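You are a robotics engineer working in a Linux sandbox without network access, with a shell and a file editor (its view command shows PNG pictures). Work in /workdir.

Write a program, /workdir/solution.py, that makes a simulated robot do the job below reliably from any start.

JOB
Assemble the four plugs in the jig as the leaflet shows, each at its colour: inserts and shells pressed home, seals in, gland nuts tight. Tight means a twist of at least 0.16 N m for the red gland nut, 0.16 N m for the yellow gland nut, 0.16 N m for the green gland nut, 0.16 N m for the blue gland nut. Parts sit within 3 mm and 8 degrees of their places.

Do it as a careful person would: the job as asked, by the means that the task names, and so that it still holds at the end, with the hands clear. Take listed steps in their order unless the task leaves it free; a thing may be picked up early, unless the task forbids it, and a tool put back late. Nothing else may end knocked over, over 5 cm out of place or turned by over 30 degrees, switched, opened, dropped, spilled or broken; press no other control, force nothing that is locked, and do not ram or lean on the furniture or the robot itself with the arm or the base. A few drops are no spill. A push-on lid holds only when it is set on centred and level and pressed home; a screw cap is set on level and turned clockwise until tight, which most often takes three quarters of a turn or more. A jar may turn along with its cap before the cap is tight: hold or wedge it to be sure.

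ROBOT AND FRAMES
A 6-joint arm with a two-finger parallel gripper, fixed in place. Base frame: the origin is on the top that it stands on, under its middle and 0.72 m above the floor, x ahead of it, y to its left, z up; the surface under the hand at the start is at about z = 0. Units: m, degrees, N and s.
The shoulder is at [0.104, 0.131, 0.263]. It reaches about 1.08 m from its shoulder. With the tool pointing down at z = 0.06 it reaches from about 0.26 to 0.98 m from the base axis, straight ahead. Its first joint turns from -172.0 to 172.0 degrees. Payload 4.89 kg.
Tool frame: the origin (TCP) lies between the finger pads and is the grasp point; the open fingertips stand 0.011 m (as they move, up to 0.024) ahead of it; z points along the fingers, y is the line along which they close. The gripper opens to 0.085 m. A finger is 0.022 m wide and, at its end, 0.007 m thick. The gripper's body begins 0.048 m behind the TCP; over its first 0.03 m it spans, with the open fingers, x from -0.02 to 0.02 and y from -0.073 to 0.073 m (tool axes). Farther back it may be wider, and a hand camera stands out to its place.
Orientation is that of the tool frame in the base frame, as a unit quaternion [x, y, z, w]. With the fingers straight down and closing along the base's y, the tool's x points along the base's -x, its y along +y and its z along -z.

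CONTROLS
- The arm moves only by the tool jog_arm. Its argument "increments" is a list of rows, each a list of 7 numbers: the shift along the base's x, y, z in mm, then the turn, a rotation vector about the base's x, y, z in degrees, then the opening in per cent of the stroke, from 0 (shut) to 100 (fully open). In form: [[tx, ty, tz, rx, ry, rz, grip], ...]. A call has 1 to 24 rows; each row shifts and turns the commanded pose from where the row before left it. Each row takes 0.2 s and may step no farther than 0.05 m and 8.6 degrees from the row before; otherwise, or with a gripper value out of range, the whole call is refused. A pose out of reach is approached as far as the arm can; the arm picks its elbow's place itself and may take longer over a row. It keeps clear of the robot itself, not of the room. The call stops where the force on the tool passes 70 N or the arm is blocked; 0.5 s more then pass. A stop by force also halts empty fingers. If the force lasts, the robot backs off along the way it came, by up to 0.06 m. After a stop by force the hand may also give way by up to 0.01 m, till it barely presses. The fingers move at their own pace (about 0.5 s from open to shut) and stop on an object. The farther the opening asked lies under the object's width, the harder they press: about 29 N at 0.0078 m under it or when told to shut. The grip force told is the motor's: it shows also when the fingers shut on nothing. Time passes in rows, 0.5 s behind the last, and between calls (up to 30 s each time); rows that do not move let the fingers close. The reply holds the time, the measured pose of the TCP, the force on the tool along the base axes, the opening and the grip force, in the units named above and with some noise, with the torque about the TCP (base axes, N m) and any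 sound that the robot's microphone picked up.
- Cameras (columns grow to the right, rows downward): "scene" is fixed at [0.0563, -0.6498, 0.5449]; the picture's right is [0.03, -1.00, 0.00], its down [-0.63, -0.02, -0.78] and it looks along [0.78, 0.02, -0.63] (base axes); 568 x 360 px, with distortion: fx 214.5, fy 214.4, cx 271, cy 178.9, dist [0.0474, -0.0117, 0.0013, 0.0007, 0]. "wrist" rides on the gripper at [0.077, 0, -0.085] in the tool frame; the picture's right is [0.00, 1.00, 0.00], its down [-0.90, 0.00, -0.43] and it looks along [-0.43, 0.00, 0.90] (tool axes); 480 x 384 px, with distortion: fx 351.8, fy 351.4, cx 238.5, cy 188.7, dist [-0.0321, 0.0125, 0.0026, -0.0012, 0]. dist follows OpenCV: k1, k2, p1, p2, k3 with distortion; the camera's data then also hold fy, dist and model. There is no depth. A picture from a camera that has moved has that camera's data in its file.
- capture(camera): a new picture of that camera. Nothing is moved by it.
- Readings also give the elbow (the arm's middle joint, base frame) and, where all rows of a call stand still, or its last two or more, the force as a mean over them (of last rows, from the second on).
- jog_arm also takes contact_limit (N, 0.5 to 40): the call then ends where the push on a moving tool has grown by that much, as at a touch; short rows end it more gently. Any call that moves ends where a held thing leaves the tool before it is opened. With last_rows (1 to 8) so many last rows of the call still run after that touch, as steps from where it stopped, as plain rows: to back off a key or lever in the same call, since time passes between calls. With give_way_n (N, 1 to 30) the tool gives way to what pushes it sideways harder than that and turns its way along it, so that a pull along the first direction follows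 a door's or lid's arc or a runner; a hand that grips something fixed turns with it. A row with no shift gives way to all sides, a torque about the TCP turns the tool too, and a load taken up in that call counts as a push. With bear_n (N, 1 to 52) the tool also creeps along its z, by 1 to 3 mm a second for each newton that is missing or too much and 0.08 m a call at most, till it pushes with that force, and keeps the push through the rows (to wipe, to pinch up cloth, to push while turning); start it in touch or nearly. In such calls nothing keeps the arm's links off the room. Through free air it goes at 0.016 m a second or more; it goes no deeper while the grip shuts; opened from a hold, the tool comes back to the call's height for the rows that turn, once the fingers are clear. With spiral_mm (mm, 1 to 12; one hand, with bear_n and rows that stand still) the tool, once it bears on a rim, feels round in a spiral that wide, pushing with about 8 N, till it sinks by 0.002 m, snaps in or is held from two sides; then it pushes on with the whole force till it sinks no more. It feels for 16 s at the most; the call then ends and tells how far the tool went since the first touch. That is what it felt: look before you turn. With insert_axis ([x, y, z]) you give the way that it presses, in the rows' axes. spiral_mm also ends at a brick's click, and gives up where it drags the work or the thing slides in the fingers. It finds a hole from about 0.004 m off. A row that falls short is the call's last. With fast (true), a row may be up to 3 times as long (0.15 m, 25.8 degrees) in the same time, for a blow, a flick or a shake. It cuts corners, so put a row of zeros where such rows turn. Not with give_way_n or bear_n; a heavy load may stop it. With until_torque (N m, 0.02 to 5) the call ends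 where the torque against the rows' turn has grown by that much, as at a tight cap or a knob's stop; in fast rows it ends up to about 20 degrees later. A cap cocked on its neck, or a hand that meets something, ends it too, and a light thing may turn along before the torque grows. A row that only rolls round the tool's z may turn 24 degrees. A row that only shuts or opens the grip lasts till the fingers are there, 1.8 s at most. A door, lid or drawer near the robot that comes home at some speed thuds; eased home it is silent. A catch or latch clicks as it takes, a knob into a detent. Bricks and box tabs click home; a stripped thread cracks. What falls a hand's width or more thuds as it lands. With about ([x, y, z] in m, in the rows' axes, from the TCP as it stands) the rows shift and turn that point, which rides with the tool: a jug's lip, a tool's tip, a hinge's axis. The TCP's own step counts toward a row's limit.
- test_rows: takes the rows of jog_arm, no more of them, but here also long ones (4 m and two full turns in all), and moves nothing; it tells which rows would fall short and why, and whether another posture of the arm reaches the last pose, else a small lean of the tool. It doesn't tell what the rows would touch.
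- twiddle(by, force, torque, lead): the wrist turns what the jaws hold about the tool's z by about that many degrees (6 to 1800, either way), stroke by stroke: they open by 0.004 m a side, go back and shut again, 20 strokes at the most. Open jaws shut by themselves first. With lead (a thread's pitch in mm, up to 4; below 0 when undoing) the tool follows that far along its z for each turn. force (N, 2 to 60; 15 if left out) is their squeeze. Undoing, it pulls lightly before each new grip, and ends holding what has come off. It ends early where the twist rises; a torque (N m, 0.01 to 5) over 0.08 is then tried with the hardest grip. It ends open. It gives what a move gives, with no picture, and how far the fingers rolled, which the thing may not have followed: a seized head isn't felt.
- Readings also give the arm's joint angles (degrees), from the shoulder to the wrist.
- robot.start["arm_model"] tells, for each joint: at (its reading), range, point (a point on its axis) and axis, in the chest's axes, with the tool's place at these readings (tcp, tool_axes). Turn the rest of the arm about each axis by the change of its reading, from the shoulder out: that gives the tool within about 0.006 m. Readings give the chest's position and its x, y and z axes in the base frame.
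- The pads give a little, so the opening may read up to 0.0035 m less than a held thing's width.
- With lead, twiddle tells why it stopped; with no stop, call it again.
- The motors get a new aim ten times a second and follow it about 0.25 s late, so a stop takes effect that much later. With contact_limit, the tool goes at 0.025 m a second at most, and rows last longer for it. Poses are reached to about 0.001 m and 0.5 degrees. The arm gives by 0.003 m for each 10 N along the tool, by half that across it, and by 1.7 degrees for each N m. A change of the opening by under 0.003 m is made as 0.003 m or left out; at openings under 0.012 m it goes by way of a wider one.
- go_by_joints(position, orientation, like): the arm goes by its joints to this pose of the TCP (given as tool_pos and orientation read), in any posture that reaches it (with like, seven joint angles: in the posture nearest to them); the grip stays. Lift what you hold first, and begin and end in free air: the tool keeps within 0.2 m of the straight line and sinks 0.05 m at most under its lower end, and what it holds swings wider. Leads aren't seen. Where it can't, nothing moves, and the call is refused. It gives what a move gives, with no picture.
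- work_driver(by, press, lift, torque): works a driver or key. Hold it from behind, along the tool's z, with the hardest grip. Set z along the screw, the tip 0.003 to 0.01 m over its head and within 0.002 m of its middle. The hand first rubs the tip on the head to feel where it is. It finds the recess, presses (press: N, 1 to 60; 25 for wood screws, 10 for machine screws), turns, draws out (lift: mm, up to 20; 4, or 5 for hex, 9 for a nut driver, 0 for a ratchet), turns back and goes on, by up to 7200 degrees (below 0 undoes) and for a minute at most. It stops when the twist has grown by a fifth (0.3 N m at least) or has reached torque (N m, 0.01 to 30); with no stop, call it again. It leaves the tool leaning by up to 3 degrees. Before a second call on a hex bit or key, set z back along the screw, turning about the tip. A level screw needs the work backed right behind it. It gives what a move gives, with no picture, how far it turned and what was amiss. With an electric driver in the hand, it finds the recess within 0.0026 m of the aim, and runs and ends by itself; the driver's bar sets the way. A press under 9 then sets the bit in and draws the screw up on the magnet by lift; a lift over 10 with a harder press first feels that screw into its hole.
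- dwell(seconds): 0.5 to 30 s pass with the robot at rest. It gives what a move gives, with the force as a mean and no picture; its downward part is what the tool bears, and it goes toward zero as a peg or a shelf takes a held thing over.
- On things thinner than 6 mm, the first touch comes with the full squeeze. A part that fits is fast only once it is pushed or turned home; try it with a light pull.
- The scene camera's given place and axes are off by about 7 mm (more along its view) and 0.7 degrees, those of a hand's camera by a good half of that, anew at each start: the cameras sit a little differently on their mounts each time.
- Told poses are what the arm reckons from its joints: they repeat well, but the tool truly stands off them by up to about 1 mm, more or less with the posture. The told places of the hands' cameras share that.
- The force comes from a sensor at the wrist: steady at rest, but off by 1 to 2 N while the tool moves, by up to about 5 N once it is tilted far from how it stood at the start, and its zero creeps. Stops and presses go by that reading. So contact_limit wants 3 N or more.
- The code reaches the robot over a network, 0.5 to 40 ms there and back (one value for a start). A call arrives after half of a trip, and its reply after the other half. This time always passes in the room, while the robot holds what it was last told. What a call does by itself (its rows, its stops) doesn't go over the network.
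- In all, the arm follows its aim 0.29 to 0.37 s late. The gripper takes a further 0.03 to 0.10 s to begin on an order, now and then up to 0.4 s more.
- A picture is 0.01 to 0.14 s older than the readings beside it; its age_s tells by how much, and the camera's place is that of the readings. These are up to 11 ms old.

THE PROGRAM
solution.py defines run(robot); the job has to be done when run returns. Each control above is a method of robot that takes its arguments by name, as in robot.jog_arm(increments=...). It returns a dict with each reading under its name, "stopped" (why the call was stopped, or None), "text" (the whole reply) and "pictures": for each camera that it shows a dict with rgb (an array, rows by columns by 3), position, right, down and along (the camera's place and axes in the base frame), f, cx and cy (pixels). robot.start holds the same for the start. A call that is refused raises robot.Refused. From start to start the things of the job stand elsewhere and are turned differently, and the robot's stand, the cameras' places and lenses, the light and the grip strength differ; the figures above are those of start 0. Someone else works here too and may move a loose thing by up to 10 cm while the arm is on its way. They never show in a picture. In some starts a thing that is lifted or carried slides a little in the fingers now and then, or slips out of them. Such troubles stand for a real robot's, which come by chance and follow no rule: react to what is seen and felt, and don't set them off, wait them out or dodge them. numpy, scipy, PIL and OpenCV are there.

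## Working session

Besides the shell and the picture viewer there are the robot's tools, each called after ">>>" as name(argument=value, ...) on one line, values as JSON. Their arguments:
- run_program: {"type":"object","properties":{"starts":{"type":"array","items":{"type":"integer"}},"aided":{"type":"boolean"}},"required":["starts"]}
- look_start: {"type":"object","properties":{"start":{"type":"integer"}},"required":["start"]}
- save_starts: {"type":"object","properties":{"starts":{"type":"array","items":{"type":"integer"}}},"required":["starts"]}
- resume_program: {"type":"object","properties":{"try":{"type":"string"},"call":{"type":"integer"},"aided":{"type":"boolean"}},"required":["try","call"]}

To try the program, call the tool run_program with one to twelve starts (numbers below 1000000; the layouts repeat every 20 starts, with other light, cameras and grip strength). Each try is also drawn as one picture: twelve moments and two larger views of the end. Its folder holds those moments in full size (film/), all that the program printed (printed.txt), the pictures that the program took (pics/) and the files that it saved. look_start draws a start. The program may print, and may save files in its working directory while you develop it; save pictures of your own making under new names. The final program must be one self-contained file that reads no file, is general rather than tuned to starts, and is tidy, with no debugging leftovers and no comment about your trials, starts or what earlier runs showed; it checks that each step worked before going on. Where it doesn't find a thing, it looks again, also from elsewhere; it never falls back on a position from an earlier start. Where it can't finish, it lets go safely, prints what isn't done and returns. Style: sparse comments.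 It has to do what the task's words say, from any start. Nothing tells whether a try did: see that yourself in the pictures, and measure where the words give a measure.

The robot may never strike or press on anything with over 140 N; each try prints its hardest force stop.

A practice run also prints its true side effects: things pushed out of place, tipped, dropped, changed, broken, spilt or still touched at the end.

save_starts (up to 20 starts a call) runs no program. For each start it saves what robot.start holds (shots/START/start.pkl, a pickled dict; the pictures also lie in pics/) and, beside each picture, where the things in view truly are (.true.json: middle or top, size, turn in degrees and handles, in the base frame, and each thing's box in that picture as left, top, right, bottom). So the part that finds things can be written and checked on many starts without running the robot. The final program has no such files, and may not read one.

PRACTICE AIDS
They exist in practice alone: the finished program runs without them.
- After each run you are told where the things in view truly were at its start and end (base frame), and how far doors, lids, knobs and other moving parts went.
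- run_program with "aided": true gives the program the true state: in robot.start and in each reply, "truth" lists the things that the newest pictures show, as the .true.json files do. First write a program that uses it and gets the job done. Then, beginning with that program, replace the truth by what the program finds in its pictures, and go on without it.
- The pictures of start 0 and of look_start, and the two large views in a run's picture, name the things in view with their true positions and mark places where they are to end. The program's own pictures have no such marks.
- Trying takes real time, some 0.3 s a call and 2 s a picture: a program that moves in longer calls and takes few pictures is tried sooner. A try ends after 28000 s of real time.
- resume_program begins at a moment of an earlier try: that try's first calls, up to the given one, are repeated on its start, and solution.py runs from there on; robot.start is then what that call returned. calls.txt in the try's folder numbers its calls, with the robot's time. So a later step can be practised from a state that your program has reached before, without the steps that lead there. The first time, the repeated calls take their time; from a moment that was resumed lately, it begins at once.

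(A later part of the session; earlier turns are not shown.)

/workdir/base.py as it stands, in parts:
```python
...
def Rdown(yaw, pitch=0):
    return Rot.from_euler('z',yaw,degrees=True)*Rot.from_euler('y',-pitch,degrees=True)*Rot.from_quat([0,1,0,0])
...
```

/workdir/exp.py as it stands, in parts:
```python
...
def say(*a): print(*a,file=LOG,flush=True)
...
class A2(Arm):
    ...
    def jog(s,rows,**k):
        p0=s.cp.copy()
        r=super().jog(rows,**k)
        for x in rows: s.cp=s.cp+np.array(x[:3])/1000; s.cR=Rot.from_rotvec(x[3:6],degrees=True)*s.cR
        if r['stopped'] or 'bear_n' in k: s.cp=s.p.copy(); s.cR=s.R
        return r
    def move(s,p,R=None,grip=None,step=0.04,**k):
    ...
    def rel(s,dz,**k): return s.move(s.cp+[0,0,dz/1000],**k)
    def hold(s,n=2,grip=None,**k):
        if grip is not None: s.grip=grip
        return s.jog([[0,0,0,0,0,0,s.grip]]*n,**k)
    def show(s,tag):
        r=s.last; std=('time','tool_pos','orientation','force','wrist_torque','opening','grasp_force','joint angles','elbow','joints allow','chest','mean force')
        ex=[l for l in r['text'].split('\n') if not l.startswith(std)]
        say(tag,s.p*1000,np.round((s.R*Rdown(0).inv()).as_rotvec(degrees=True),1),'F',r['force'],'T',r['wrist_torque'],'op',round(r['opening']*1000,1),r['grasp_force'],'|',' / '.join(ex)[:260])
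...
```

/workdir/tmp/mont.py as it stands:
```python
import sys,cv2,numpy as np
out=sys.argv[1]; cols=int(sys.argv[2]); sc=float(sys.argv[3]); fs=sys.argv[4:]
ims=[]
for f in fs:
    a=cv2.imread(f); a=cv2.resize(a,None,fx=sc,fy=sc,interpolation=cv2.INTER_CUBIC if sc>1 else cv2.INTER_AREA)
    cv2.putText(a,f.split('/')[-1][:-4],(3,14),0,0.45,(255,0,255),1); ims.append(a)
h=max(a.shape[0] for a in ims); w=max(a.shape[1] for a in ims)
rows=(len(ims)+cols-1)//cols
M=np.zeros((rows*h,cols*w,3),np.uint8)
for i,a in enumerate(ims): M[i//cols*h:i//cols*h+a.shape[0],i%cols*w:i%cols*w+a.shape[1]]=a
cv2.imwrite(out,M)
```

```bash
cd /workdir; d=$(ls -d runs/* | tail -1); sed 's/  */ /g' $d/log.txt; python3 tmp/mont.py tmp/a.png 4 .8 $d/p0*.png; tail -12 $d/calls.txt | tr '\n' ';'
```

```text
down [ 209.3 -408.7 109.4] [ 0. -0.2 0.2] F [0.3, -0.1, 0.5] T [0.02, 0.05, 0.01] op 0.0 29.9 | 
down [ 209.4 -409.1 108.2] [ 0. -0.2 0.2] F [0.2, 0.0, 3.4] T [-0.01, 0.06, 0.01] op 0.0 30.9 | 
down [ 209.4 -409.3 107.9] [ 0. -0.2 0.2] F [0.1, 1.4, 9.0] T [0.02, 0.07, 0.01] op 0.0 31.1 | 
down [ 209.3 -409.3 107.9] [ 0. -0.2 0.3] F [0.2, 2.7, 12.2] T [0.05, 0.11, 0.02] op 0.0 31.0 | 
down [ 209.5 -409.2 107.7] [-0.1 -0.1 0.3] F [-1.3, 2.5, 16.9] T [0.02, 0.09, 0.02] op 0.0 30.5 | 
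down [ 209.3 -409.3 107.8] [ 0. -0.2 0.3] F [-0.5, 5.8, 23.4] T [0.11, 0.06, 0.02] op 0.0 30.5 | 
down [ 209.3 -409.2 107.7] [-0.1 -0.1 0.3] F [-1.7, 5.2, 28.3] T [0.14, 0.1, 0.02] op 0.0 31.1 | 
down [ 209.3 -409.4 107.6] [ 0. -0.2 0.3] F [-0.7, 8.3, 34.6] T [0.22, 0.04, 0.02] op 0.0 30.9 | 
at [ 382.5 -236.1 29.9] [0.2 0.2 0.2] F [0.4, -0.2, 0.2] T [0.04, 0.06, 0.03] op 44.5 0.1 | 
shut [ 382.5 -236.1 29.9] [0.2 0.2 0.2] F [0.3, -0.1, 0.0] T [0.01, 0.05, 0.01] op 27.7 40.0 | 
up [ 382. -235.6 150.3] [0.2 0.2 0.2] F [0.7, 0.1, -0.5] T [0.0, 0.11, 0.02] op 27.2 39.1 | 
above [ 209.6 -408.5 116.6] [0.2 0.2 0.2] F [0.3, -0.2, 0.5] T [0.05, 0.04, 0.03] op 27.2 39.2 | 
down [ 209.6 -408.5 111.8] [0.2 0.2 0.2] F [0.9, -0.1, 0.5] T [0.02, 0.14, 0.02] op 27.2 39.4 | 
down [ 209.3 -408.5 108. ] [0.2 0.2 0.2] F [0.6, -0.2, 0.2] T [0.03, 0.1, 0.03] op 27.2 38.8 | 
down [ 209.7 -408.4 107. ] [0.2 0.2 0.2] F [1.0, -0.7, 0.3] T [0.1, 0.15, 0.03] op 27.2 39.0 | 
down [ 209.7 -408.4 105.9] [0.2 0.2 0.2] F [0.9, -0.8, 0.5] T [0.11, 0.14, 0.02] op 27.2 38.8 | 
down [ 209.7 -408.3 104.7] [0.2 0.2 0.2] F [0.5, -0.8, 0.4] T [0.12, 0.09, 0.02] op 27.2 39.3 | 
down [ 209.5 -408.4 103.6] [0.2 0.2 0.2] F [0.3, -1.0, 0.7] T [0.1, 0.08, 0.02] op 27.2 39.3 | 
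down [ 209.4 -408.4 102.4] [0.1 0.2 0.2] F [-0.3, -1.8, -1.2] T [0.02, 0.07, 0.01] op 27.2 38.8 | 
down [ 209.4 -408.5 102.4] [0.2 0.2 0.2] F [0.0, -0.6, 0.4] T [0.03, 0.05, 0.02] op 27.2 39.1 | 
down [ 209.3 -408.6 102.4] [0.2 0.2 0.2] F [0.4, 0.0, 3.3] T [0.09, 0.1, 0.01] op 27.2 38.8 | 
down [ 209.4 -408.6 102.4] [0.3 0.2 0.2] F [0.2, 1.0, 6.2] T [0.1, 0.08, 0.02] op 27.2 38.8 | 
turn [ 209.6 -408. 102.2] [ 0.2 0.2 -39.6] F [0.4, 0.6, 3.5] T [0.12, 0.03, 0.05] op 27.2 39.4 | 
turn [ 209.9 -407.9 101.9] [ 0.4 0.1 -79.6] F [0.5, 0.7, 2.9] T [0.04, 0.06, 0.05] op 27.2 39.6 | 
turn [ 210.4 -408.1 101.6] [ 0.6 0. -119.7] F [1.4, 2.6, 3.6] T [0.06, 0.02, 0.05] op 27.2 38.5 | 
turn [ 210.5 -408.5 101.2] [ 0.6 -0.2 -159.9] F [2.2, 0.5, 3.0] T [0.04, -0.01, 0.04] op 27.2 38.7 | heard: pop
tw [ 210.1 -409. 99.9] [ -0.3 0.1 140.3] F [0.2, -0.2, 0.1] T [0.03, 0.04, 0.01] op 41.2 0.2 | heard: snap / fingers rolled: 180.0 / strokes: 2
159.7
[([0.21, -0.409, 0.081], -85.0, 0)]
tw [ 210. -408.9 99.1] [ -0.3 0.3 140.5] F [0.6, -0.2, 0.5] T [0.03, 0.08, 0.02] op 41.2 0.1 | fingers rolled: 180.0 / strokes: 3
184.0
[([0.21, -0.409, 0.08], 94.0, 0)]
tw [ 210.3 -408.8 98.4] [ -0.4 -0. 140.7] F [1.2, -0.3, 0.7] T [0.05, 0.16, 0.02] op 41.2 0.1 | fingers rolled: 180.0 / strokes: 3
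207.0
[([0.21, -0.409, 0.079], -85.0, 0)]
108 138.6 s jog_arm;109 138.6 s capture;110 139.9 s jog_arm;111 141.0 s jog_arm;112 142.2 s jog_arm;113 143.4 s jog_arm;114 159.7 s twiddle;115 159.8 s capture;116 184.0 s twiddle;117 184.0 s capture;118 207.0 s twiddle;119 207.0 s capture;
```

View /workdir/tmp/a.png

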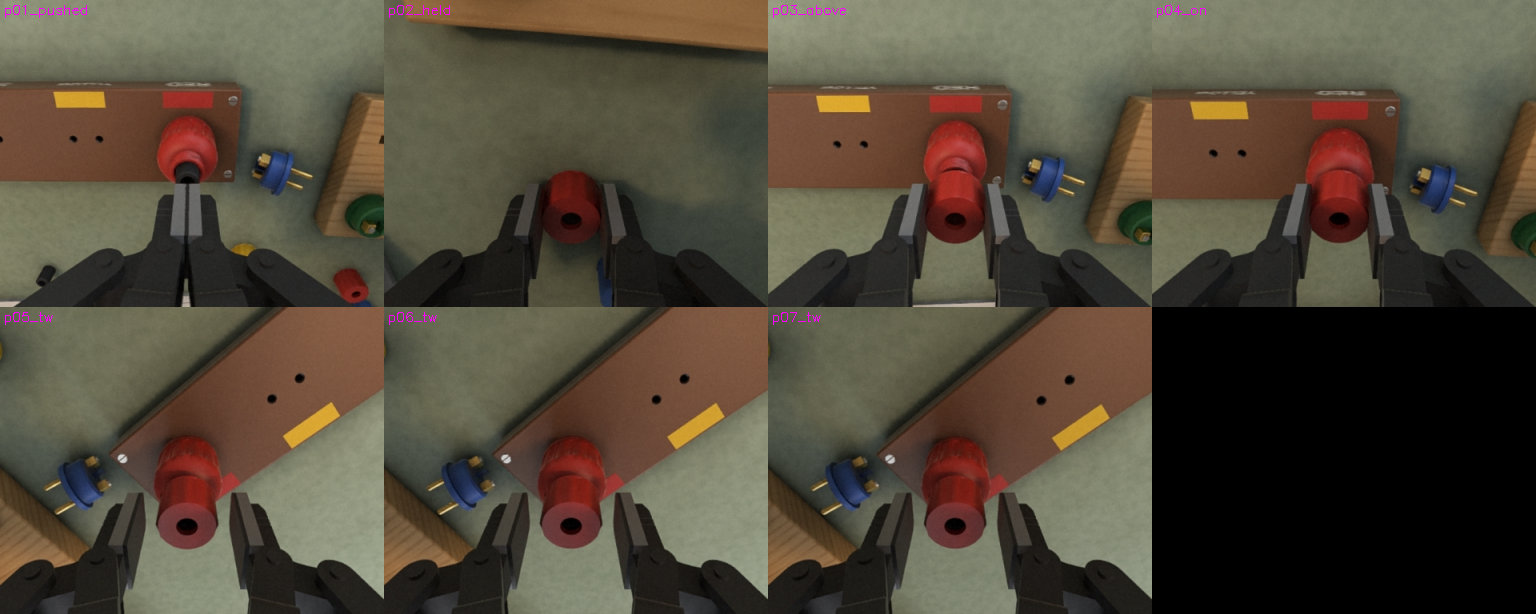

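```bash
cd /workdir; cat > solution.py <<'E'
import sys,time; sys.path.insert(0,'/workdir')
from exp import *
def run(robot):
    a=A2(robot,48)
    def tr():
        r=robot.capture(camera='wrist'); say([ (t['name'][4:],t['centre'][2],t['yaw'],t['tilt']) for t in r['truth'] if t['name'].startswith('red')])
    for k in range(8):
        t0=time.time()
        a.grip=48; a.jog([[0,0,0,0,0,20,a.grip]]*9); a.hold(3,grip=20); a.show('grip'); say('real',time.time()-t0)
        for i in range(18):
            a.jog([[0,0,-2/36,0,0,-10,a.grip]]+[[0,0,0,0,0,0,a.grip]]*2); 
            if abs(a.last['wrist_torque'][2]-.025)>.03 or 'heard' in a.last['text'] or i%6==5: a.show(f'turn {k} {i}')
            if abs(a.last['wrist_torque'][2])>.9: break
        a.hold(3,grip=48); tr()
        if abs(a.last['wrist_torque'][2])>.9 or k==4: break
E
```

```text
(no output)
```

>>> resume_program(try="009_start2", call=118, aided=true)

```text
start 2: the program ran to its end; ended at 332 s after 110 calls; force stops 0; side effects: none; picture: runs/010_start2/film.png
truly, at the start (base frame, m): cord seal middle [0.372, -0.556, 0.009], turned 122.0 degrees; cord seal middle [0.457, -0.844, 0.009], turned -110.0 degrees; red pin insert middle [0.281, -0.192, 0.027], turned -94.0 degrees; red plug shell middle [0.1, -0.726, 0.022], turned 53.0 degrees; red gland nut middle [0.383, -0.236, 0.011], turned -99.0 degrees; yellow pin insert middle [0.215, -0.187, 0.027], turned -94.0 degrees; yellow plug shell middle [0.281, -0.895, 0.022], turned -96.0 degrees; yellow gland nut middle [0.348, -0.352, 0.011], turned 37.0 degrees; green pin insert middle [0.276, -0.258, 0.027], turned -94.0 degrees; green plug shell middle [0.106, -0.653, 0.022], turned 88.0 degrees; green gland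 nut middle [0.46, -0.296, 0.011], turned -179.0 degrees; blue pin insert middle [0.243, -0.334, 0.018], turned 175.0 degrees; blue plug shell middle [0.273, -0.718, 0.022], turned -50.0 degrees; blue gland nut middle [0.435, -0.208, 0.011], turned -174.0 degrees; slotted block middle [0.246, -0.222, 0.012], turned -94.0 degrees; black lead middle [0.279, -0.024, 0.003]
truly, at the end (base frame, m): cord seal middle [0.21, -0.41, 0.077], turned -136.0 degrees; cord seal middle [0.457, -0.844, 0.009], turned -110.0 degrees; red pin insert middle [0.21, -0.409, 0.03], turned -91.0 degrees; red plug shell middle [0.21, -0.409, 0.054], turned -82.0 degrees; red gland nut middle [0.21, -0.409, 0.078], turned 63.0 degrees; yellow plug shell middle [0.281, -0.895, 0.022], turned -96.0 degrees; yellow gland nut middle [0.348, -0.352, 0.011], turned 37.0 degrees; green pin insert middle [0.276, -0.258, 0.027], turned -94.0 degrees; green plug shell middle [0.106, -0.653, 0.022], turned 88.0 degrees; green gland nut middle [0.46, -0.296, 0.011], turned -179.0 degrees; blue pin insert middle [0.243, -0.334, 0.018], turned 175.0 degrees; blue plug shell middle [0.273, -0.718, 0.022], turned -50.0 degrees; blue gland nut middle [0.435, -0.208, 0.011], turned -174.0 degrees; slotted block middle [0.246, -0.222, 0.012], turned -94.0 degrees; plug leaflet middle [0.511, -0.55, 0.133], turned -87.0 degrees; black lead middle [0.279, -0.024, 0.003]
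```

```bash
cd /workdir; d=$(ls -d runs/* | tail -1); sed 's/  */ /g' $d/log.txt | head -70
```

```text
grip [ 210.2 -409.5 100.4] [ 1.1 0.5 88.2] F [0.9, -0.1, 1.0] T [0.01, 0.07, 0.02] op 27.2 37.2 | 
real 2.4432289600372314
turn 0 5 [ 209.9 -409.2 100.2] [ 1. 0. 28.5] F [0.2, -0.4, 0.4] T [0.05, 0.07, 0.04] op 27.2 37.1 | 
turn 0 11 [ 209.8 -409.4 99.9] [ 1. -0.3 -31.7] F [-0.5, -0.8, 3.1] T [-0.1, 0.16, 0.04] op 27.2 36.9 | 
turn 0 17 [ 210.2 -409. 99.5] [ 0.3 -0.6 -91.8] F [-1.7, 1.4, 4.5] T [0.06, 0.25, 0.05] op 27.2 37.2 | 
[('pin insert', 0.029, -91.0, 0), ('plug shell', 0.052, -81.0, 0), ('gland nut', 0.079, -44.0, 0)]
grip [ 211. -409. 98.4] [ 1.1 0.8 88.4] F [0.2, -0.6, 0.9] T [0.06, 0.07, 0.01] op 27.2 36.8 | 
real 2.80947208404541
turn 1 5 [ 210.6 -409.3 98. ] [ 0.9 0.1 28.4] F [0.3, -0.2, 0.6] T [0.01, 0.05, 0.04] op 27.2 36.4 | 
turn 1 11 [ 210. -409.5 97.6] [ 0.8 -0.3 -31.7] F [-0.2, -1.6, 0.5] T [-0.1, 0.19, 0.05] op 27.2 36.7 | 
turn 1 17 [ 210. -408.9 97.4] [ 0.3 -0.9 -91.8] F [-3.0, -0.7, 0.9] T [-0.05, 0.39, 0.05] op 27.2 36.3 | 
[('pin insert', 0.029, -90.0, 0), ('plug shell', 0.052, -81.0, 0), ('gland nut', 0.078, 136.0, 0)]
grip [ 210.2 -408.8 97.1] [ 1.3 0.5 88.2] F [0.7, -0.2, 0.8] T [-0.01, 0.09, 0.0] op 27.2 36.8 | 
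real 2.9845004081726074
turn 2 5 [ 210.3 -409.2 96.8] [ 1.2 0. 28.5] F [0.6, -0.7, 0.2] T [0.06, 0.08, 0.06] op 27.2 36.5 | 
turn 2 11 [ 210.1 -409.2 96.3] [ 0.7 -0.6 -31.5] F [-0.9, -1.7, 2.4] T [-0.05, 0.15, 0.05] op 27.2 36.7 | 
turn 2 17 [ 209.7 -409.2 96.1] [ 0.5 -0.9 -91.6] F [-0.7, -0.9, 3.4] T [-0.07, 0.22, 0.02] op 27.2 36.2 | 
[('pin insert', 0.029, -91.0, 0), ('plug shell', 0.052, -81.0, 0), ('gland nut', 0.077, -44.0, 0)]
grip [ 210.7 -409.4 96.9] [ 1.1 0.6 88.5] F [0.9, 0.3, 5.1] T [-0.03, 0.03, 0.01] op 27.2 36.6 | 
real 2.8671655654907227
turn 3 5 [ 210.3 -409.2 96.5] [ 0.8 0.3 28.5] F [-0.3, -0.5, 5.9] T [-0.07, 0.13, 0.04] op 27.2 36.2 | 
turn 3 11 [ 210.2 -409.2 96.4] [ 0.9 -0.2 -31.4] F [-1.3, -1.0, 5.7] T [-0.15, 0.28, 0.05] op 27.2 36.1 | 
turn 3 17 [ 210.1 -408.9 96. ] [ 0.4 -0.6 -91.6] F [-2.3, 2.7, 7.5] T [0.13, 0.3, 0.02] op 27.2 36.8 | 
[('pin insert', 0.03, -90.0, 0), ('plug shell', 0.054, -81.0, 0), ('gland nut', 0.078, 135.0, 0)]
grip [ 210.7 -409.2 94.2] [ 1.3 0.6 88.4] F [0.4, 0.1, 0.4] T [0.0, 0.03, 0.0] op 27.2 36.6 | 
real 2.7078633308410645
turn 4 3 [ 210.3 -409.3 93.9] [ 0.9 0. 48.4] F [0.4, 0.3, 3.4] T [-0.05, 0.07, 0.08] op 27.2 36.9 | 
turn 4 4 [ 210.2 -409.4 93.8] [ 1.1 -0.1 38.6] F [0.3, 0.0, 2.2] T [0.04, 0.11, 0.1] op 27.2 37.5 | 
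turn 4 5 [ 210.4 -409.2 93.8] [ 0.9 0. 28.4] F [-0.7, -0.2, 6.6] T [-0.23, 0.08, 0.12] op 27.2 36.8 | 
turn 4 6 [ 210.4 -409.6 93.8] [ 1. 0. 18.9] F [-1.6, -1.7, 4.9] T [-0.07, -0.04, 0.3] op 27.2 36.4 | 
turn 4 7 [ 211.4 -409.6 93.4] [ 0.8 -0.2 8.9] F [2.6, -1.7, 2.6] T [-0.34, -0.03, 0.37] op 28.0 38.5 | 
turn 4 8 [ 210.9 -409.9 93.2] [ 1. -0.3 -1.3] F [-0.5, -0.9, 2.8] T [-0.26, -0.01, 0.19] op 27.7 37.5 | 
turn 4 9 [ 211.3 -410.1 93.1] [ 0.7 -0.7 -11.1] F [3.5, -1.5, 0.4] T [-0.27, -0.06, 0.36] op 27.2 36.1 | 
turn 4 10 [ 210.6 -409.6 92.9] [ 0.6 -0.5 -21.4] F [-0.3, -2.9, 0.1] T [-0.26, 0.18, 0.26] op 28.0 38.7 | 
turn 4 11 [ 210.2 -409.6 92.7] [ 0.7 -0.8 -31.3] F [0.6, -3.7, 2.1] T [-0.21, 0.07, 0.25] op 27.7 38.6 | 
turn 4 12 [ 210.3 -409.7 92.6] [ 0.6 -0.7 -41.2] F [-0.1, -2.9, 2.2] T [-0.29, 0.22, 0.42] op 26.9 36.4 | 
turn 4 13 [ 210.2 -409.7 92.4] [ 0.6 -0.7 -51.1] F [-0.9, -2.8, 2.7] T [-0.3, 0.25, 0.41] op 27.7 37.9 | 
turn 4 14 [ 209.8 -409.3 92.5] [ 0.6 -0.6 -61.8] F [-1.5, -1.4, 0.9] T [-0.22, 0.3, 0.09] op 27.7 38.6 | 
turn 4 15 [ 210.1 -409.7 92.6] [ 0.5 -0.5 -71.2] F [-3.2, -2.3, 1.7] T [-0.2, 0.35, 0.31] op 26.9 36.7 | 
turn 4 16 [ 209.8 -409.2 92.3] [ 0.5 -0.7 -80.9] F [-3.4, -0.8, 2.9] T [-0.12, 0.39, 0.39] op 27.7 37.8 | 
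turn 4 17 [ 209.8 -409.2 92.2] [ 0.3 -0.6 -91.5] F [-3.5, -0.2, 3.5] T [0.09, 0.24, 0.14] op 28.0 38.4 | 
[('pin insert', 0.03, -91.0, 0), ('plug shell', 0.054, -82.0, 0), ('gland nut', 0.078, 63.0, 0)]
```

```bash
cd /workdir
cat > solution.py <<'E'
import sys,time; sys.path.insert(0,'/workdir')
from exp import *
def run(robot):
    a=A2(robot,20); a.show('start')
    def tr():
        r=robot.capture(camera='wrist'); say([ (t['name'][4:],t['centre'][2],t['yaw'],t['tilt']) for t in r['truth'] if t['name'].startswith('red')])
    def tw(**k):
        t0=time.time(); a.last=robot.twiddle(**k); a.p=np.array(a.last['tool_pos']); a.R=Rot.from_quat(a.last['orientation']); a.cp=a.p.copy(); a.cR=a.R; a.grip=48; a.show(f'tw {k}'); say(a.last['time'],time.time()-t0); tr()
    tr()
    tw(by=720,force=10,torque=0.25,lead=1.5)
    tw(by=1200,force=10,torque=0.25,lead=1.5)
    tw(by=90,force=10,torque=0.25,lead=1.5)
    p=a.cp.copy()
    def press():
        a.hold(3,grip=48); a.rel(25); a.hold(3,grip=0); a.move([.2098,-.4087,0.088+0.024+.002],Rdown(0)); a.jog([[0,0,-1,0,0,0,0]]*10,contact_limit=4); a.show('touch'); a.jog([[0,0,-2,0,0,0,0]]*6+[[0,0,0,0,0,0,0]]*2); a.show('press'); a.rel(25); tr()
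        a.hold(3,grip=48); a.move([.2098,-.4087,p[2]],Rdown(0)); a.hold(3,grip=20); a.show('grip')
    press()
    for d in ([0,0,1],[0.5,0,0],[0,0.5,0]):
        for i in range(14):
            a.jog([list(d)+[0,0,0,a.grip]]+[[0,0,0,0,0,0,a.grip]]*2)
            if i%2 or 'heard' in a.last['text']: a.show(str(d))
            if 'heard' in a.last['text']: break
        a.move([.2098,-.4087,p[2]],Rdown(0)); a.show('back'); tr()
        press()
E
```

```text
(no output)
```

>>> resume_program(try="009_start2", call=108, aided=true)

```text
start 2: the program ran to its end; ended at 277 s after 68 calls; force stops 0; side effects: site red nut is still touched; picture: runs/011_start2/film.png
truly, at the start (base frame, m): cord seal middle [0.372, -0.556, 0.009], turned 122.0 degrees; cord seal middle [0.457, -0.844, 0.009], turned -110.0 degrees; red pin insert middle [0.281, -0.192, 0.027], turned -94.0 degrees; red plug shell middle [0.1, -0.726, 0.022], turned 53.0 degrees; red gland nut middle [0.383, -0.236, 0.011], turned -99.0 degrees; yellow pin insert middle [0.215, -0.187, 0.027], turned -94.0 degrees; yellow plug shell middle [0.281, -0.895, 0.022], turned -96.0 degrees; yellow gland nut middle [0.348, -0.352, 0.011], turned 37.0 degrees; green pin insert middle [0.276, -0.258, 0.027], turned -94.0 degrees; green plug shell middle [0.106, -0.653, 0.022], turned 88.0 degrees; green gland nut middle [0.46, -0.296, 0.011], turned -179.0 degrees; blue pin insert middle [0.243, -0.334, 0.018], turned 175.0 degrees; blue plug shell middle [0.273, -0.718, 0.022], turned -50.0 degrees; blue gland nut middle [0.435, -0.208, 0.011], turned -174.0 degrees; slotted block middle [0.246, -0.222, 0.012], turned -94.0 degrees; black lead middle [0.279, -0.024, 0.003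]
truly, at the end (base frame, m): cord seal middle [0.21, -0.409, 0.075], turned -64.0 degrees; cord seal middle [0.457, -0.844, 0.009], turned -110.0 degrees; red pin insert middle [0.21, -0.409, 0.029], turned -90.0 degrees; red plug shell middle [0.21, -0.409, 0.052], turned -24.0 degrees; red gland nut middle [0.21, -0.409, 0.078], turned 120.0 degrees; yellow plug shell middle [0.281, -0.895, 0.022], turned -96.0 degrees; yellow gland nut middle [0.348, -0.352, 0.011], turned 37.0 degrees; green pin insert middle [0.276, -0.258, 0.027], turned -94.0 degrees; green plug shell middle [0.106, -0.653, 0.022], turned 88.0 degrees; green gland nut middle [0.46, -0.296, 0.011], turned -179.0 degrees; blue pin insert middle [0.243, -0.334, 0.018], turned 175.0 degrees; blue plug shell middle [0.273, -0.718, 0.022], turned -50.0 degrees; blue gland nut middle [0.435, -0.208, 0.011], turned -174.0 degrees; slotted block middle [0.246, -0.222, 0.012], turned -94.0 degrees; plug leaflet middle [0.511, -0.55, 0.133], turned -87.0 degrees; black lead middle [0.279, -0.024, 0.003]
```

```bash
cd /workdir; d=$(ls -d runs/* | tail -1); sed 's/  */ /g' $d/log.txt | cut -c1-330| head -70
```

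```text
start [ 209.3 -408.9 102.4] [0.3 0.2 0.2] F [0.4, 1.0, 6.1] T [0.09, 0.1, 0.02] op 27.7 39.8 | 
[('pin insert', 0.029, -91.0, 0), ('plug shell', 0.053, 52.0, 0), ('gland nut', 0.083, -100.0, 0)]
tw {'by': 720, 'force': 10, 'torque': 0.25, 'lead': 1.5} [ 210.5 -408.8 99.5] [ -0.4 0.2 -179.2] F [0.5, -0.1, 0.0] T [0.02, 0.07, 0.02] op 41.2 0.1 | fingers rolled: 720.0 / strokes: 5
180.5 29.33082389831543
[('pin insert', 0.029, -91.0, 0), ('plug shell', 0.053, 52.0, 0), ('gland nut', 0.079, -103.0, 0)]
tw {'by': 1200, 'force': 10, 'torque': 0.25, 'lead': 1.5} [ 210.6 -408.5 100. ] [ -0.2 0.1 -59.2] F [0.8, -0.1, 0.4] T [-0.02, 0.1, 0.01] op 27.2 40.6 | heard: pop / fingers rolled: 60.0 / strokes: 2 / stopped: it has come off its thread and is still held
194.4 10.199559688568115
[('pin insert', 0.029, -90.0, 0), ('plug shell', 0.054, 52.0, 1), ('gland nut', 0.08, -163.0, 1)]
tw {'by': 90, 'force': 10, 'torque': 0.25, 'lead': 1.5} [ 210.5 -408.7 100. ] [ -0.3 0.2 -149.1] F [0.5, 0.0, 0.6] T [-0.01, 0.08, 0.01] op 41.2 0.1 | fingers rolled: 90.0 / strokes: 2
202.6 9.004106283187866
[('pin insert', 0.029, -90.0, 0), ('plug shell', 0.053, -38.0, 0), ('gland nut', 0.079, 107.0, 0)]
touch [ 210.3 -408.9 114. ] [ 0.2 -0.2 0.3] F [0.2, 0.0, 2.0] T [0.06, 0.05, 0.02] op 0.0 30.8 | stopped in row 4: the force on the tool changed by as much as was asked; the commanded pose now lies on the row's line, as far along as the tool got
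press [ 210.4 -409.3 112.2] [ 0.1 -0.2 0.2] F [0.4, 6.6, 28.8] T [0.21, 0.12, 0.01] op 0.0 29.9 | heard: snap
[('pin insert', 0.029, -90.0, 0), ('plug shell', 0.052, -24.0, 0), ('gland nut', 0.078, 120.0, 0)]
grip [ 209.9 -408.5 99.5] [-0.1 0.2 -0.3] F [0.3, -0.2, 0.7] T [0.04, 0.02, 0.02] op 28.0 39.7 | heard: pop
[0, 0, 1] [ 209.9 -408.6 100. ] [ 0. 0.2 -0.3] F [0.1, -1.2, 0.5] T [0.12, 0.05, 0.01] op 28.0 39.9 | heard: snap
back [ 209.9 -408.6 100. ] [ 0. 0.2 -0.3] F [0.1, -0.6, 0.6] T [0.15, 0.03, 0.01] op 28.0 39.8 | 
[('pin insert', 0.029, -90.0, 0), ('plug shell', 0.052, -24.0, 0), ('gland nut', 0.078, 120.0, 0)]
touch [ 209.7 -408.3 112.8] [ 0. 0.2 -0.3] F [0.6, -0.2, 1.2] T [0.04, 0.08, 0.02] op 0.0 30.9 | stopped in row 4: the force on the tool changed by as much as was asked; the commanded pose now lies on the row's line, as far along as the tool got
press [ 209.8 -408.6 112.3] [ 0. 0.1 -0.2] F [-0.2, 7.6, 31.7] T [0.27, 0.09, 0.02] op 0.0 31.5 | 
[('pin insert', 0.029, -90.0, 0), ('plug shell', 0.052, -24.0, 0), ('gland nut', 0.078, 120.0, 0)]
grip [ 209.9 -408.7 100.1] [-0.1 0.2 -0.3] F [0.4, 0.7, 0.9] T [0.03, 0.05, 0.02] op 28.0 41.0 | 
[0.5, 0, 0] [ 210.1 -408.7 100.1] [ 0. 0.3 -0.3] F [-1.8, 2.2, 1.2] T [-0.03, 0.12, 0.02] op 28.0 40.5 | 
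[0.5, 0, 0] [ 211. -408.9 100.1] [ 0. 0.6 -0.3] F [-3.7, 0.2, 0.6] T [0.0, 0.18, 0.02] op 28.0 40.5 | heard: pop
back [ 210.5 -408.4 100.1] [ 0. 0.1 -0.3] F [0.8, -0.1, 0.5] T [0.03, 0.1, 0.01] op 28.0 40.8 | 
[('pin insert', 0.029, -90.0, 0), ('plug shell', 0.052, -24.0, 0), ('gland nut', 0.078, 120.0, 0)]
touch [ 209.9 -408.7 112.4] [-0.1 0.1 0.2] F [0.2, 0.0, 1.3] T [0.04, 0.03, 0.02] op 0.0 31.0 | stopped in row 5: the force on the tool changed by as much as was asked; the commanded pose now lies on the row's line, as far along as the tool got
press [ 210. -409. 111.9] [-0.1 0.1 0.3] F [-0.1, 8.1, 31.6] T [0.21, 0.09, 0.02] op 0.0 30.8 | 
[('pin insert', 0.029, -90.0, 0), ('plug shell', 0.052, -24.0, 0), ('gland nut', 0.078, 120.0, 0)]
grip [ 210. -408.7 99.8] [ 0.3 -0.1 -0.3] F [0.3, 2.7, 0.9] T [0.0, 0.05, 0.02] op 28.0 39.9 | 
[0, 0.5, 0] [ 210.2 -408.4 100. ] [ 0.3 -0.1 -0.3] F [0.3, 0.6, 0.7] T [-0.04, 0.05, 0.02] op 28.0 39.2 | 
[0, 0.5, 0] [ 210.1 -408. 100. ] [ 0. -0.2 -0.3] F [1.6, -3.6, 0.6] T [-0.02, 0.01, 0.02] op 28.0 39.9 | 
[0, 0.5, 0] [ 210. -407.2 100. ] [-0.6 -0.2 -0.3] F [0.3, -4.1, 0.5] T [-0.37, 0.04, 0.01] op 28.0 39.9 | heard: pop
back [ 209.7 -408.4 100.1] [ 0.1 -0.3 -0.2] F [1.8, 0.0, 0.2] T [-0.1, 0.03, 0.02] op 28.0 39.4 | 
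[('pin insert', 0.029, -90.0, 0), ('plug shell', 0.052, -24.0, 0), ('gland nut', 0.078, 120.0, 0)]
touch [ 209.8 -408.7 112.4] [ 0.1 -0.3 -0.3] F [0.6, 0.1, 1.2] T [0.0, 0.07, 0.02] op 0.0 31.2 | stopped in row 5: the force on the tool changed by as much as was asked; the commanded pose now lies on the row's line, as far along as the tool got
press [ 209.9 -409. 111.9] [ 0. -0.2 -0.3] F [0.4, 8.8, 34.2] T [0.22, 0.17, 0.01] op 0.0 30.3 | 
[('pin insert', 0.029, -90.0, 0), ('plug shell', 0.052, -24.0, 0), ('gland nut', 0.078, 120.0, 0)]
grip [ 210.3 -408.7 99.6] [-0.1 0.3 0.1] F [0.4, -0.1, -0.1] T [-0.07, 0.16, 0.03] op 28.0 40.5 | 
```

```bash
cd /workdir
cat > solution.py <<'E'
import sys,time; sys.path.insert(0,'/workdir')
from exp import *
def run(robot):
    a=A2(robot,20); a.show('start')
    def tr():
        r=robot.capture(camera='wrist'); say([ (t['name'][4:],t['centre'][2],t['yaw'],t['tilt']) for t in r['truth'] if t['name'].startswith('red')])
    def sync(p,R):
        a.last=robot.go_by_joints(position=list(p),orientation=list(R.as_quat())); a.p=np.array(a.last['tool_pos']); a.R=Rot.from_quat(a.last['orientation']); a.cp=np.array(p); a.cR=R; a.show('sync'); say(a.last['joint angles'])
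    a.hold(3,grip=48); a.rel(40)
    S=[.2102,-.4090]; z=0.1024
    for k,opt in enumerate([dict(),dict(bear_n=10),dict(give_way_n=1.5),dict(bear_n=10,give_way_n=1.5),dict(bear_n=10,give_way_n=1.5),dict(bear_n=10,give_way_n=1.5)]):
        say('=====',opt)
        sync([*S,0.14],Rdown(0)); a.jog([[0,0,0,0,0,80/4,a.grip]]*4); a.move([*S,z],step=.01); a.show('at'); say(a.last['joint angles'])
        a.hold(3,grip=28); a.show('grip')
        for i in range(3):
            try: a.jog([[0,0,-1.5*20/360*('bear_n' not in opt and 'give_way_n' not in opt),0,0,-20,a.grip]]*5,until_torque=0.2,**opt); a.show('turn')
            except robot.Refused as e: say('refused',e); break
            if a.last['stopped']: break
        say(a.last['joint angles'])
        z=a.p[2]; a.hold(3,grip=48); a.show('open'); a.jog([[0,0,20,0,0,0,48]]*2); tr(); 
        a.jog([[0,0,0,0,0,20,48]]*10)
E
```

```text
(no output)
```

>>> resume_program(try="009_start2", call=108, aided=true)

```text
start 2: the program ran to its end; ended at 231 s after 64 calls; force stops 0; side effects: none; picture: runs/012_start2/film.png
truly, at the start (base frame, m): cord seal middle [0.372, -0.556, 0.009], turned 122.0 degrees; cord seal middle [0.457, -0.844, 0.009], turned -110.0 degrees; red pin insert middle [0.281, -0.192, 0.027], turned -94.0 degrees; red plug shell middle [0.1, -0.726, 0.022], turned 53.0 degrees; red gland nut middle [0.383, -0.236, 0.011], turned -99.0 degrees; yellow pin insert middle [0.215, -0.187, 0.027], turned -94.0 degrees; yellow plug shell middle [0.281, -0.895, 0.022], turned -96.0 degrees; yellow gland nut middle [0.348, -0.352, 0.011], turned 37.0 degrees; green pin insert middle [0.276, -0.258, 0.027], turned -94.0 degrees; green plug shell middle [0.106, -0.653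, 0.022], turned 88.0 degrees; green gland nut middle [0.46, -0.296, 0.011], turned -179.0 degrees; blue pin insert middle [0.243, -0.334, 0.018], turned 175.0 degrees; blue plug shell middle [0.273, -0.718, 0.022], turned -50.0 degrees; blue gland nut middle [0.435, -0.208, 0.011], turned -174.0 degrees; slotted block middle [0.246, -0.222, 0.012], turned -94.0 degrees; black lead middle [0.279, -0.024, 0.003]
truly, at the end (base frame, m): cord seal middle [0.21, -0.409, 0.076], turned 13.0 degrees; cord seal middle [0.457, -0.844, 0.009], turned -110.0 degrees; red pin insert middle [0.21, -0.409, 0.029], turned -91.0 degrees; red plug shell middle [0.21, -0.409, 0.053], turned 52.0 degrees; red gland nut middle [0.21, -0.409, 0.077], turned -165.0 degrees; yellow plug shell middle [0.281, -0.895, 0.022], turned -96.0 degrees; yellow gland nut middle [0.348, -0.352, 0.011], turned 37.0 degrees; green pin insert middle [0.276, -0.258, 0.027], turned -94.0 degrees; green plug shell middle [0.106, -0.653, 0.022], turned 88.0 degrees; green gland nut middle [0.46, -0.296, 0.011], turned -179.0 degrees; blue pin insert middle [0.243, -0.334, 0.018], turned 175.0 degrees; blue plug shell middle [0.273, -0.718, 0.022], turned -50.0 degrees; blue gland nut middle [0.435, -0.208, 0.011], turned -174.0 degrees; slotted block middle [0.246, -0.222, 0.012], turned -94.0 degrees; plug leaflet middle [0.511, -0.55, 0.133], turned -87.0 degrees; black lead middle [0.279, -0.024, 0.003]
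```

```bash
cd /workdir; d=$(ls -d runs/* | tail -1); sed 's/  */ /g' $d/log.txt | cut -c1-330| head -80
```

```text
start [ 209.3 -408.9 102.4] [0.3 0.2 0.2] F [0.4, 1.0, 6.1] T [0.09, 0.1, 0.02] op 27.7 39.8 | 
===== {}
sync [ 210.2 -409.1 139.9] [0.3 0.2 0.2] F [0.5, 0.0, -0.1] T [0.0, 0.09, 0.0] op 40.3 0.1 | 
[-87.6, 8.7, 0.0, 131.4, 139.8, 90.2, -87.9]
at [ 210.2 -409.1 102.1] [ 0.2 -0.1 80. ] F [0.4, -0.3, 0.4] T [0.05, 0.07, 0.02] op 40.3 0.0 | 
[-87.7, 14.3, 0.0, 133.2, 147.3, 90.1, -167.7]
grip [ 210.1 -409.1 102.2] [ 0.1 0. 80. ] F [0.3, -0.3, 0.5] T [0.06, 0.09, 0.01] op 28.0 19.6 | 
turn [ 209.8 -408.8 101.6] [ 0.1 0. -19.9] F [0.2, 0.3, 0.3] T [0.0, 0.07, 0.05] op 28.0 20.0 | 
turn [ 210.1 -408.7 100.9] [ 0. 0. -119.9] F [0.1, 0.1, 0.6] T [0.02, -0.01, 0.04] op 28.0 19.1 | 
turn [ 210.1 -408.9 100.4] [ 0.1 -0. 140.2] F [0.6, -0.8, 0.6] T [0.08, 0.1, 0.04] op 28.0 19.8 | 
[-87.7, 14.5, 0.0, 133.4, 147.8, 90.0, 132.1]
open [ 210.2 -408.9 100.4] [ 0.1 -0. 140.1] F [0.5, -0.4, 0.6] T [0.05, 0.09, 0.02] op 41.2 0.0 | 
[('pin insert', 0.029, -91.0, 0), ('plug shell', 0.053, 52.0, 0), ('gland nut', 0.081, -39.0, 0)]
===== {'bear_n': 10}
sync [ 210.3 -408.7 139.7] [0. 0. 0.] F [0.7, -0.2, 0.4] T [0.03, 0.1, 0.01] op 41.2 0.0 | 
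[-87.7, 8.6, 0.0, 131.7, 140.3, 90.0, -87.7]
at [ 210.6 -408.9 100.6] [ 0.1 -0.1 79.9] F [0.8, -0.9, 0.7] T [0.13, 0.12, 0.02] op 41.2 0.0 | 
[-87.7, 14.4, 0.0, 133.4, 147.8, 90.0, -167.6]
grip [ 210.2 -408.9 100.7] [ 0. 0. 79.9] F [0.3, -0.7, 0.8] T [0.1, 0.08, 0.01] op 28.0 18.8 | 
turn [ 210.1 -409.2 100.1] [ 0. 0. -20.1] F [0.3, 2.2, 8.7] T [0.07, 0.12, 0.05] op 28.0 19.1 | 
turn [ 210.1 -408.9 99.6] [ -0.1 0.3 -119.6] F [0.6, 2.7, 9.3] T [0.07, 0.1, 0.04] op 28.0 19.0 | 
turn [ 210.1 -409. 98.9] [ 0.1 -0.1 140.4] F [0.2, 2.4, 8.8] T [0.05, 0.11, 0.03] op 28.0 18.9 | 
[-87.7, 14.8, 0.0, 133.3, 147.9, 90.0, 131.9]
open [ 210.1 -409. 98.9] [ -0. -0.1 140.2] F [0.6, 0.0, 0.7] T [0.01, 0.08, 0.01] op 41.2 0.1 | 
[('pin insert', 0.029, -91.0, 0), ('plug shell', 0.053, 52.0, 0), ('gland nut', 0.08, 22.0, 0)]
===== {'give_way_n': 1.5}
sync [ 210.5 -409.1 140.4] [ 0.2 -0.2 0. ] F [0.6, -0.3, -0.4] T [0.05, 0.07, 0.01] op 41.2 0.0 | 
[-87.8, 8.6, 0.0, 131.5, 139.9, 89.8, -87.8]
at [ 210.4 -409.1 99.2] [ 0.2 0. 79.8] F [0.4, 0.0, 0.8] T [0.0, 0.05, 0.03] op 41.2 0.0 | 
[-87.6, 14.7, 0.0, 133.2, 147.7, 90.1, -167.5]
grip [ 209.9 -409. 99.3] [ 0. -0.1 79.8] F [-0.9, 0.6, 0.8] T [0.06, 0.11, 0.02] op 28.0 19.6 | 
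turn [ 209.9 -408.8 98.7] [ 0. -0.1 -19.9] F [0.7, 0.0, 0.4] T [0.06, 0.12, 0.05] op 28.0 18.7 | 
turn [ 210.1 -408.5 98.2] [ 0. -0.1 -119.7] F [0.4, -0.7, 0.5] T [0.09, 0.08, 0.05] op 28.0 19.4 | 
turn [ 210.1 -408.6 97.8] [ -0. 0.3 140.2] F [0.5, -0.3, 1.0] T [0.03, 0.07, 0.04] op 28.0 18.9 | 
[-87.7, 14.9, 0.0, 133.7, 148.8, 90.0, 132.1]
open [ 210.2 -408.6 99.1] [ -0. 0.3 140.2] F [0.5, 0.1, 0.9] T [-0.01, 0.07, 0.01] op 41.2 0.0 | 
[('pin insert', 0.029, -91.0, 0), ('plug shell', 0.053, 52.0, 0), ('gland nut', 0.078, 82.0, 0)]
===== {'bear_n': 10, 'give_way_n': 1.5}
sync [ 210.4 -408.7 139.9] [-0.1 0.3 -0.1] F [0.1, -0.5, -0.1] T [0.08, 0.02, 0.01] op 41.2 0.1 | 
[-87.6, 8.6, 0.0, 131.6, 140.3, 90.3, -87.4]
at [ 210.5 -409.1 98.4] [ 0.1 0.1 79.8] F [0.2, -0.4, 1.2] T [0.04, 0.03, 0.0] op 41.2 0.2 | 
[-87.6, 14.8, 0.0, 133.5, 148.3, 90.2, -167.4]
grip [ 210.2 -409.1 98.1] [ 0.1 0.1 79.8] F [-0.1, -0.2, 1.0] T [0.03, 0.02, 0.0] op 28.0 19.6 | 
turn [ 210. -408.9 97.4] [ 0. 0.1 -19.8] F [0.3, 2.2, 8.6] T [0.05, 0.15, 0.04] op 28.0 19.1 | 
turn [ 210.2 -408.8 96.9] [ 0. -0.1 -120.1] F [-0.3, 2.2, 9.1] T [0.09, 0.12, 0.04] op 28.0 18.9 | 
turn [ 209.9 -408.7 93.8] [ -0.3 0.3 167.4] F [-0.4, -2.3, 0.6] T [0.08, 0.09, -0.09] op 28.0 21.7 | stopped in row 5: the torque grew by the amount asked; the commanded pose is now the measured one
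[-87.9, 15.4, 0.0, 134.0, 149.6, 89.8, 104.7]
open [ 210.2 -408.9 94.9] [ -0.3 0.3 171.5] F [0.4, -0.5, 0.5] T [0.07, 0.05, 0.0] op 40.3 0.0 | 
[('pin insert', 0.029, -91.0, 0), ('plug shell', 0.053, 52.0, 0), ('gland nut', 0.077, -165.0, 0)]
===== {'bear_n': 10, 'give_way_n': 1.5}
sync [ 210.3 -408.9 139.9] [ 0. -0.2 0.1] F [0.4, -0.2, -0.3] T [0.03, 0.04, 0.01] op 40.3 0.1 | 
[-87.9, 8.6, 0.0, 131.7, 140.3, 89.8, -88.0]
at [ 210.4 -409.2 93.9] [ 0.1 -0.1 80. ] F [0.2, -0.3, 0.6] T [0.05, 0.03, 0.02] op 40.3 0.0 | 
[-87.8, 15.6, 0.0, 133.5, 148.8, 89.9, -167.7]
grip [ 210.1 -409.1 93.9] [ 0.1 -0.1 80. ] F [0.3, -1.7, 0.6] T [0.02, 0.08, 0.06] op 27.7 20.0 | 
turn [ 210.1 -408.6 90. ] [ 0. -0.2 25.1] F [0.9, -0.9, 0.9] T [-0.05, 0.12, -0.05] op 27.7 19.2 | stopped in row 5: the torque grew by the amount asked; the commanded pose is now the measured one
[-87.8, 16.1, 0.0, 133.8, 149.8, 89.8, -113.0]
open [ 210.2 -408.7 90.9] [ 0. -0.2 25.7] F [0.5, -0.3, 0.5] T [0.05, 0.06, 0.01] op 40.9 0.1 | 
[('pin insert', 0.029, -91.0, 0), ('plug shell', 0.053, 52.0, 0), ('gland nut', 0.077, -165.0, 0)]
===== {'bear_n': 10, 'give_way_n': 1.5}
sync [ 210.3 -408.9 139.9] [-0.1 -0.2 -0.1] F [0.2, -0.2, 0.0] T [0.05, 0.03, 0.01] op 40.9 0.0 | 
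[-87.8, 8.6, 0.0, 131.7, 140.3, 89.8, -87.7]
at [ 210.2 -409.3 90.1] [ 0.1 -0.1 79.9] F [0.5, -0.4, 1.5] T [0.06, 0.06, 0.02] op 40.9 0.0 | 
[-87.8, 16.2, 0.0, 133.6, 149.5, 89.9, -167.7]
grip [ 209.9 -409.3 90.2] [ 0.1 -0.1 80. ] F [0.0, -0.1, 1.5] T [0.06, 0.11, 0.05] op 27.7 19.1 | 
turn [ 210.1 -408.9 88.1] [ 0. -0.1 48.9] F [0.2, -0.4, 0.7] T [0.07, 0.02, -0.1] op 28.0 21.1 | stopped in row 3: the torque grew by the amount asked; the commanded pose is now the measured one
[-87.8, 16.4, 0.0, 133.8, 150.2, 90.0, -136.7]
open [ 209.9 -409.1 89. ] [ 0. -0.1 50.7] F [0.4, -0.1, 0.7] T [0.03, 0.04, 0.02] op 41.2 0.2 | 
[('pin insert', 0.029, -91.0, 0), ('plug shell', 0.053, 52.0, 0), ('gland nut', 0.077, -165.0, 0)]
```

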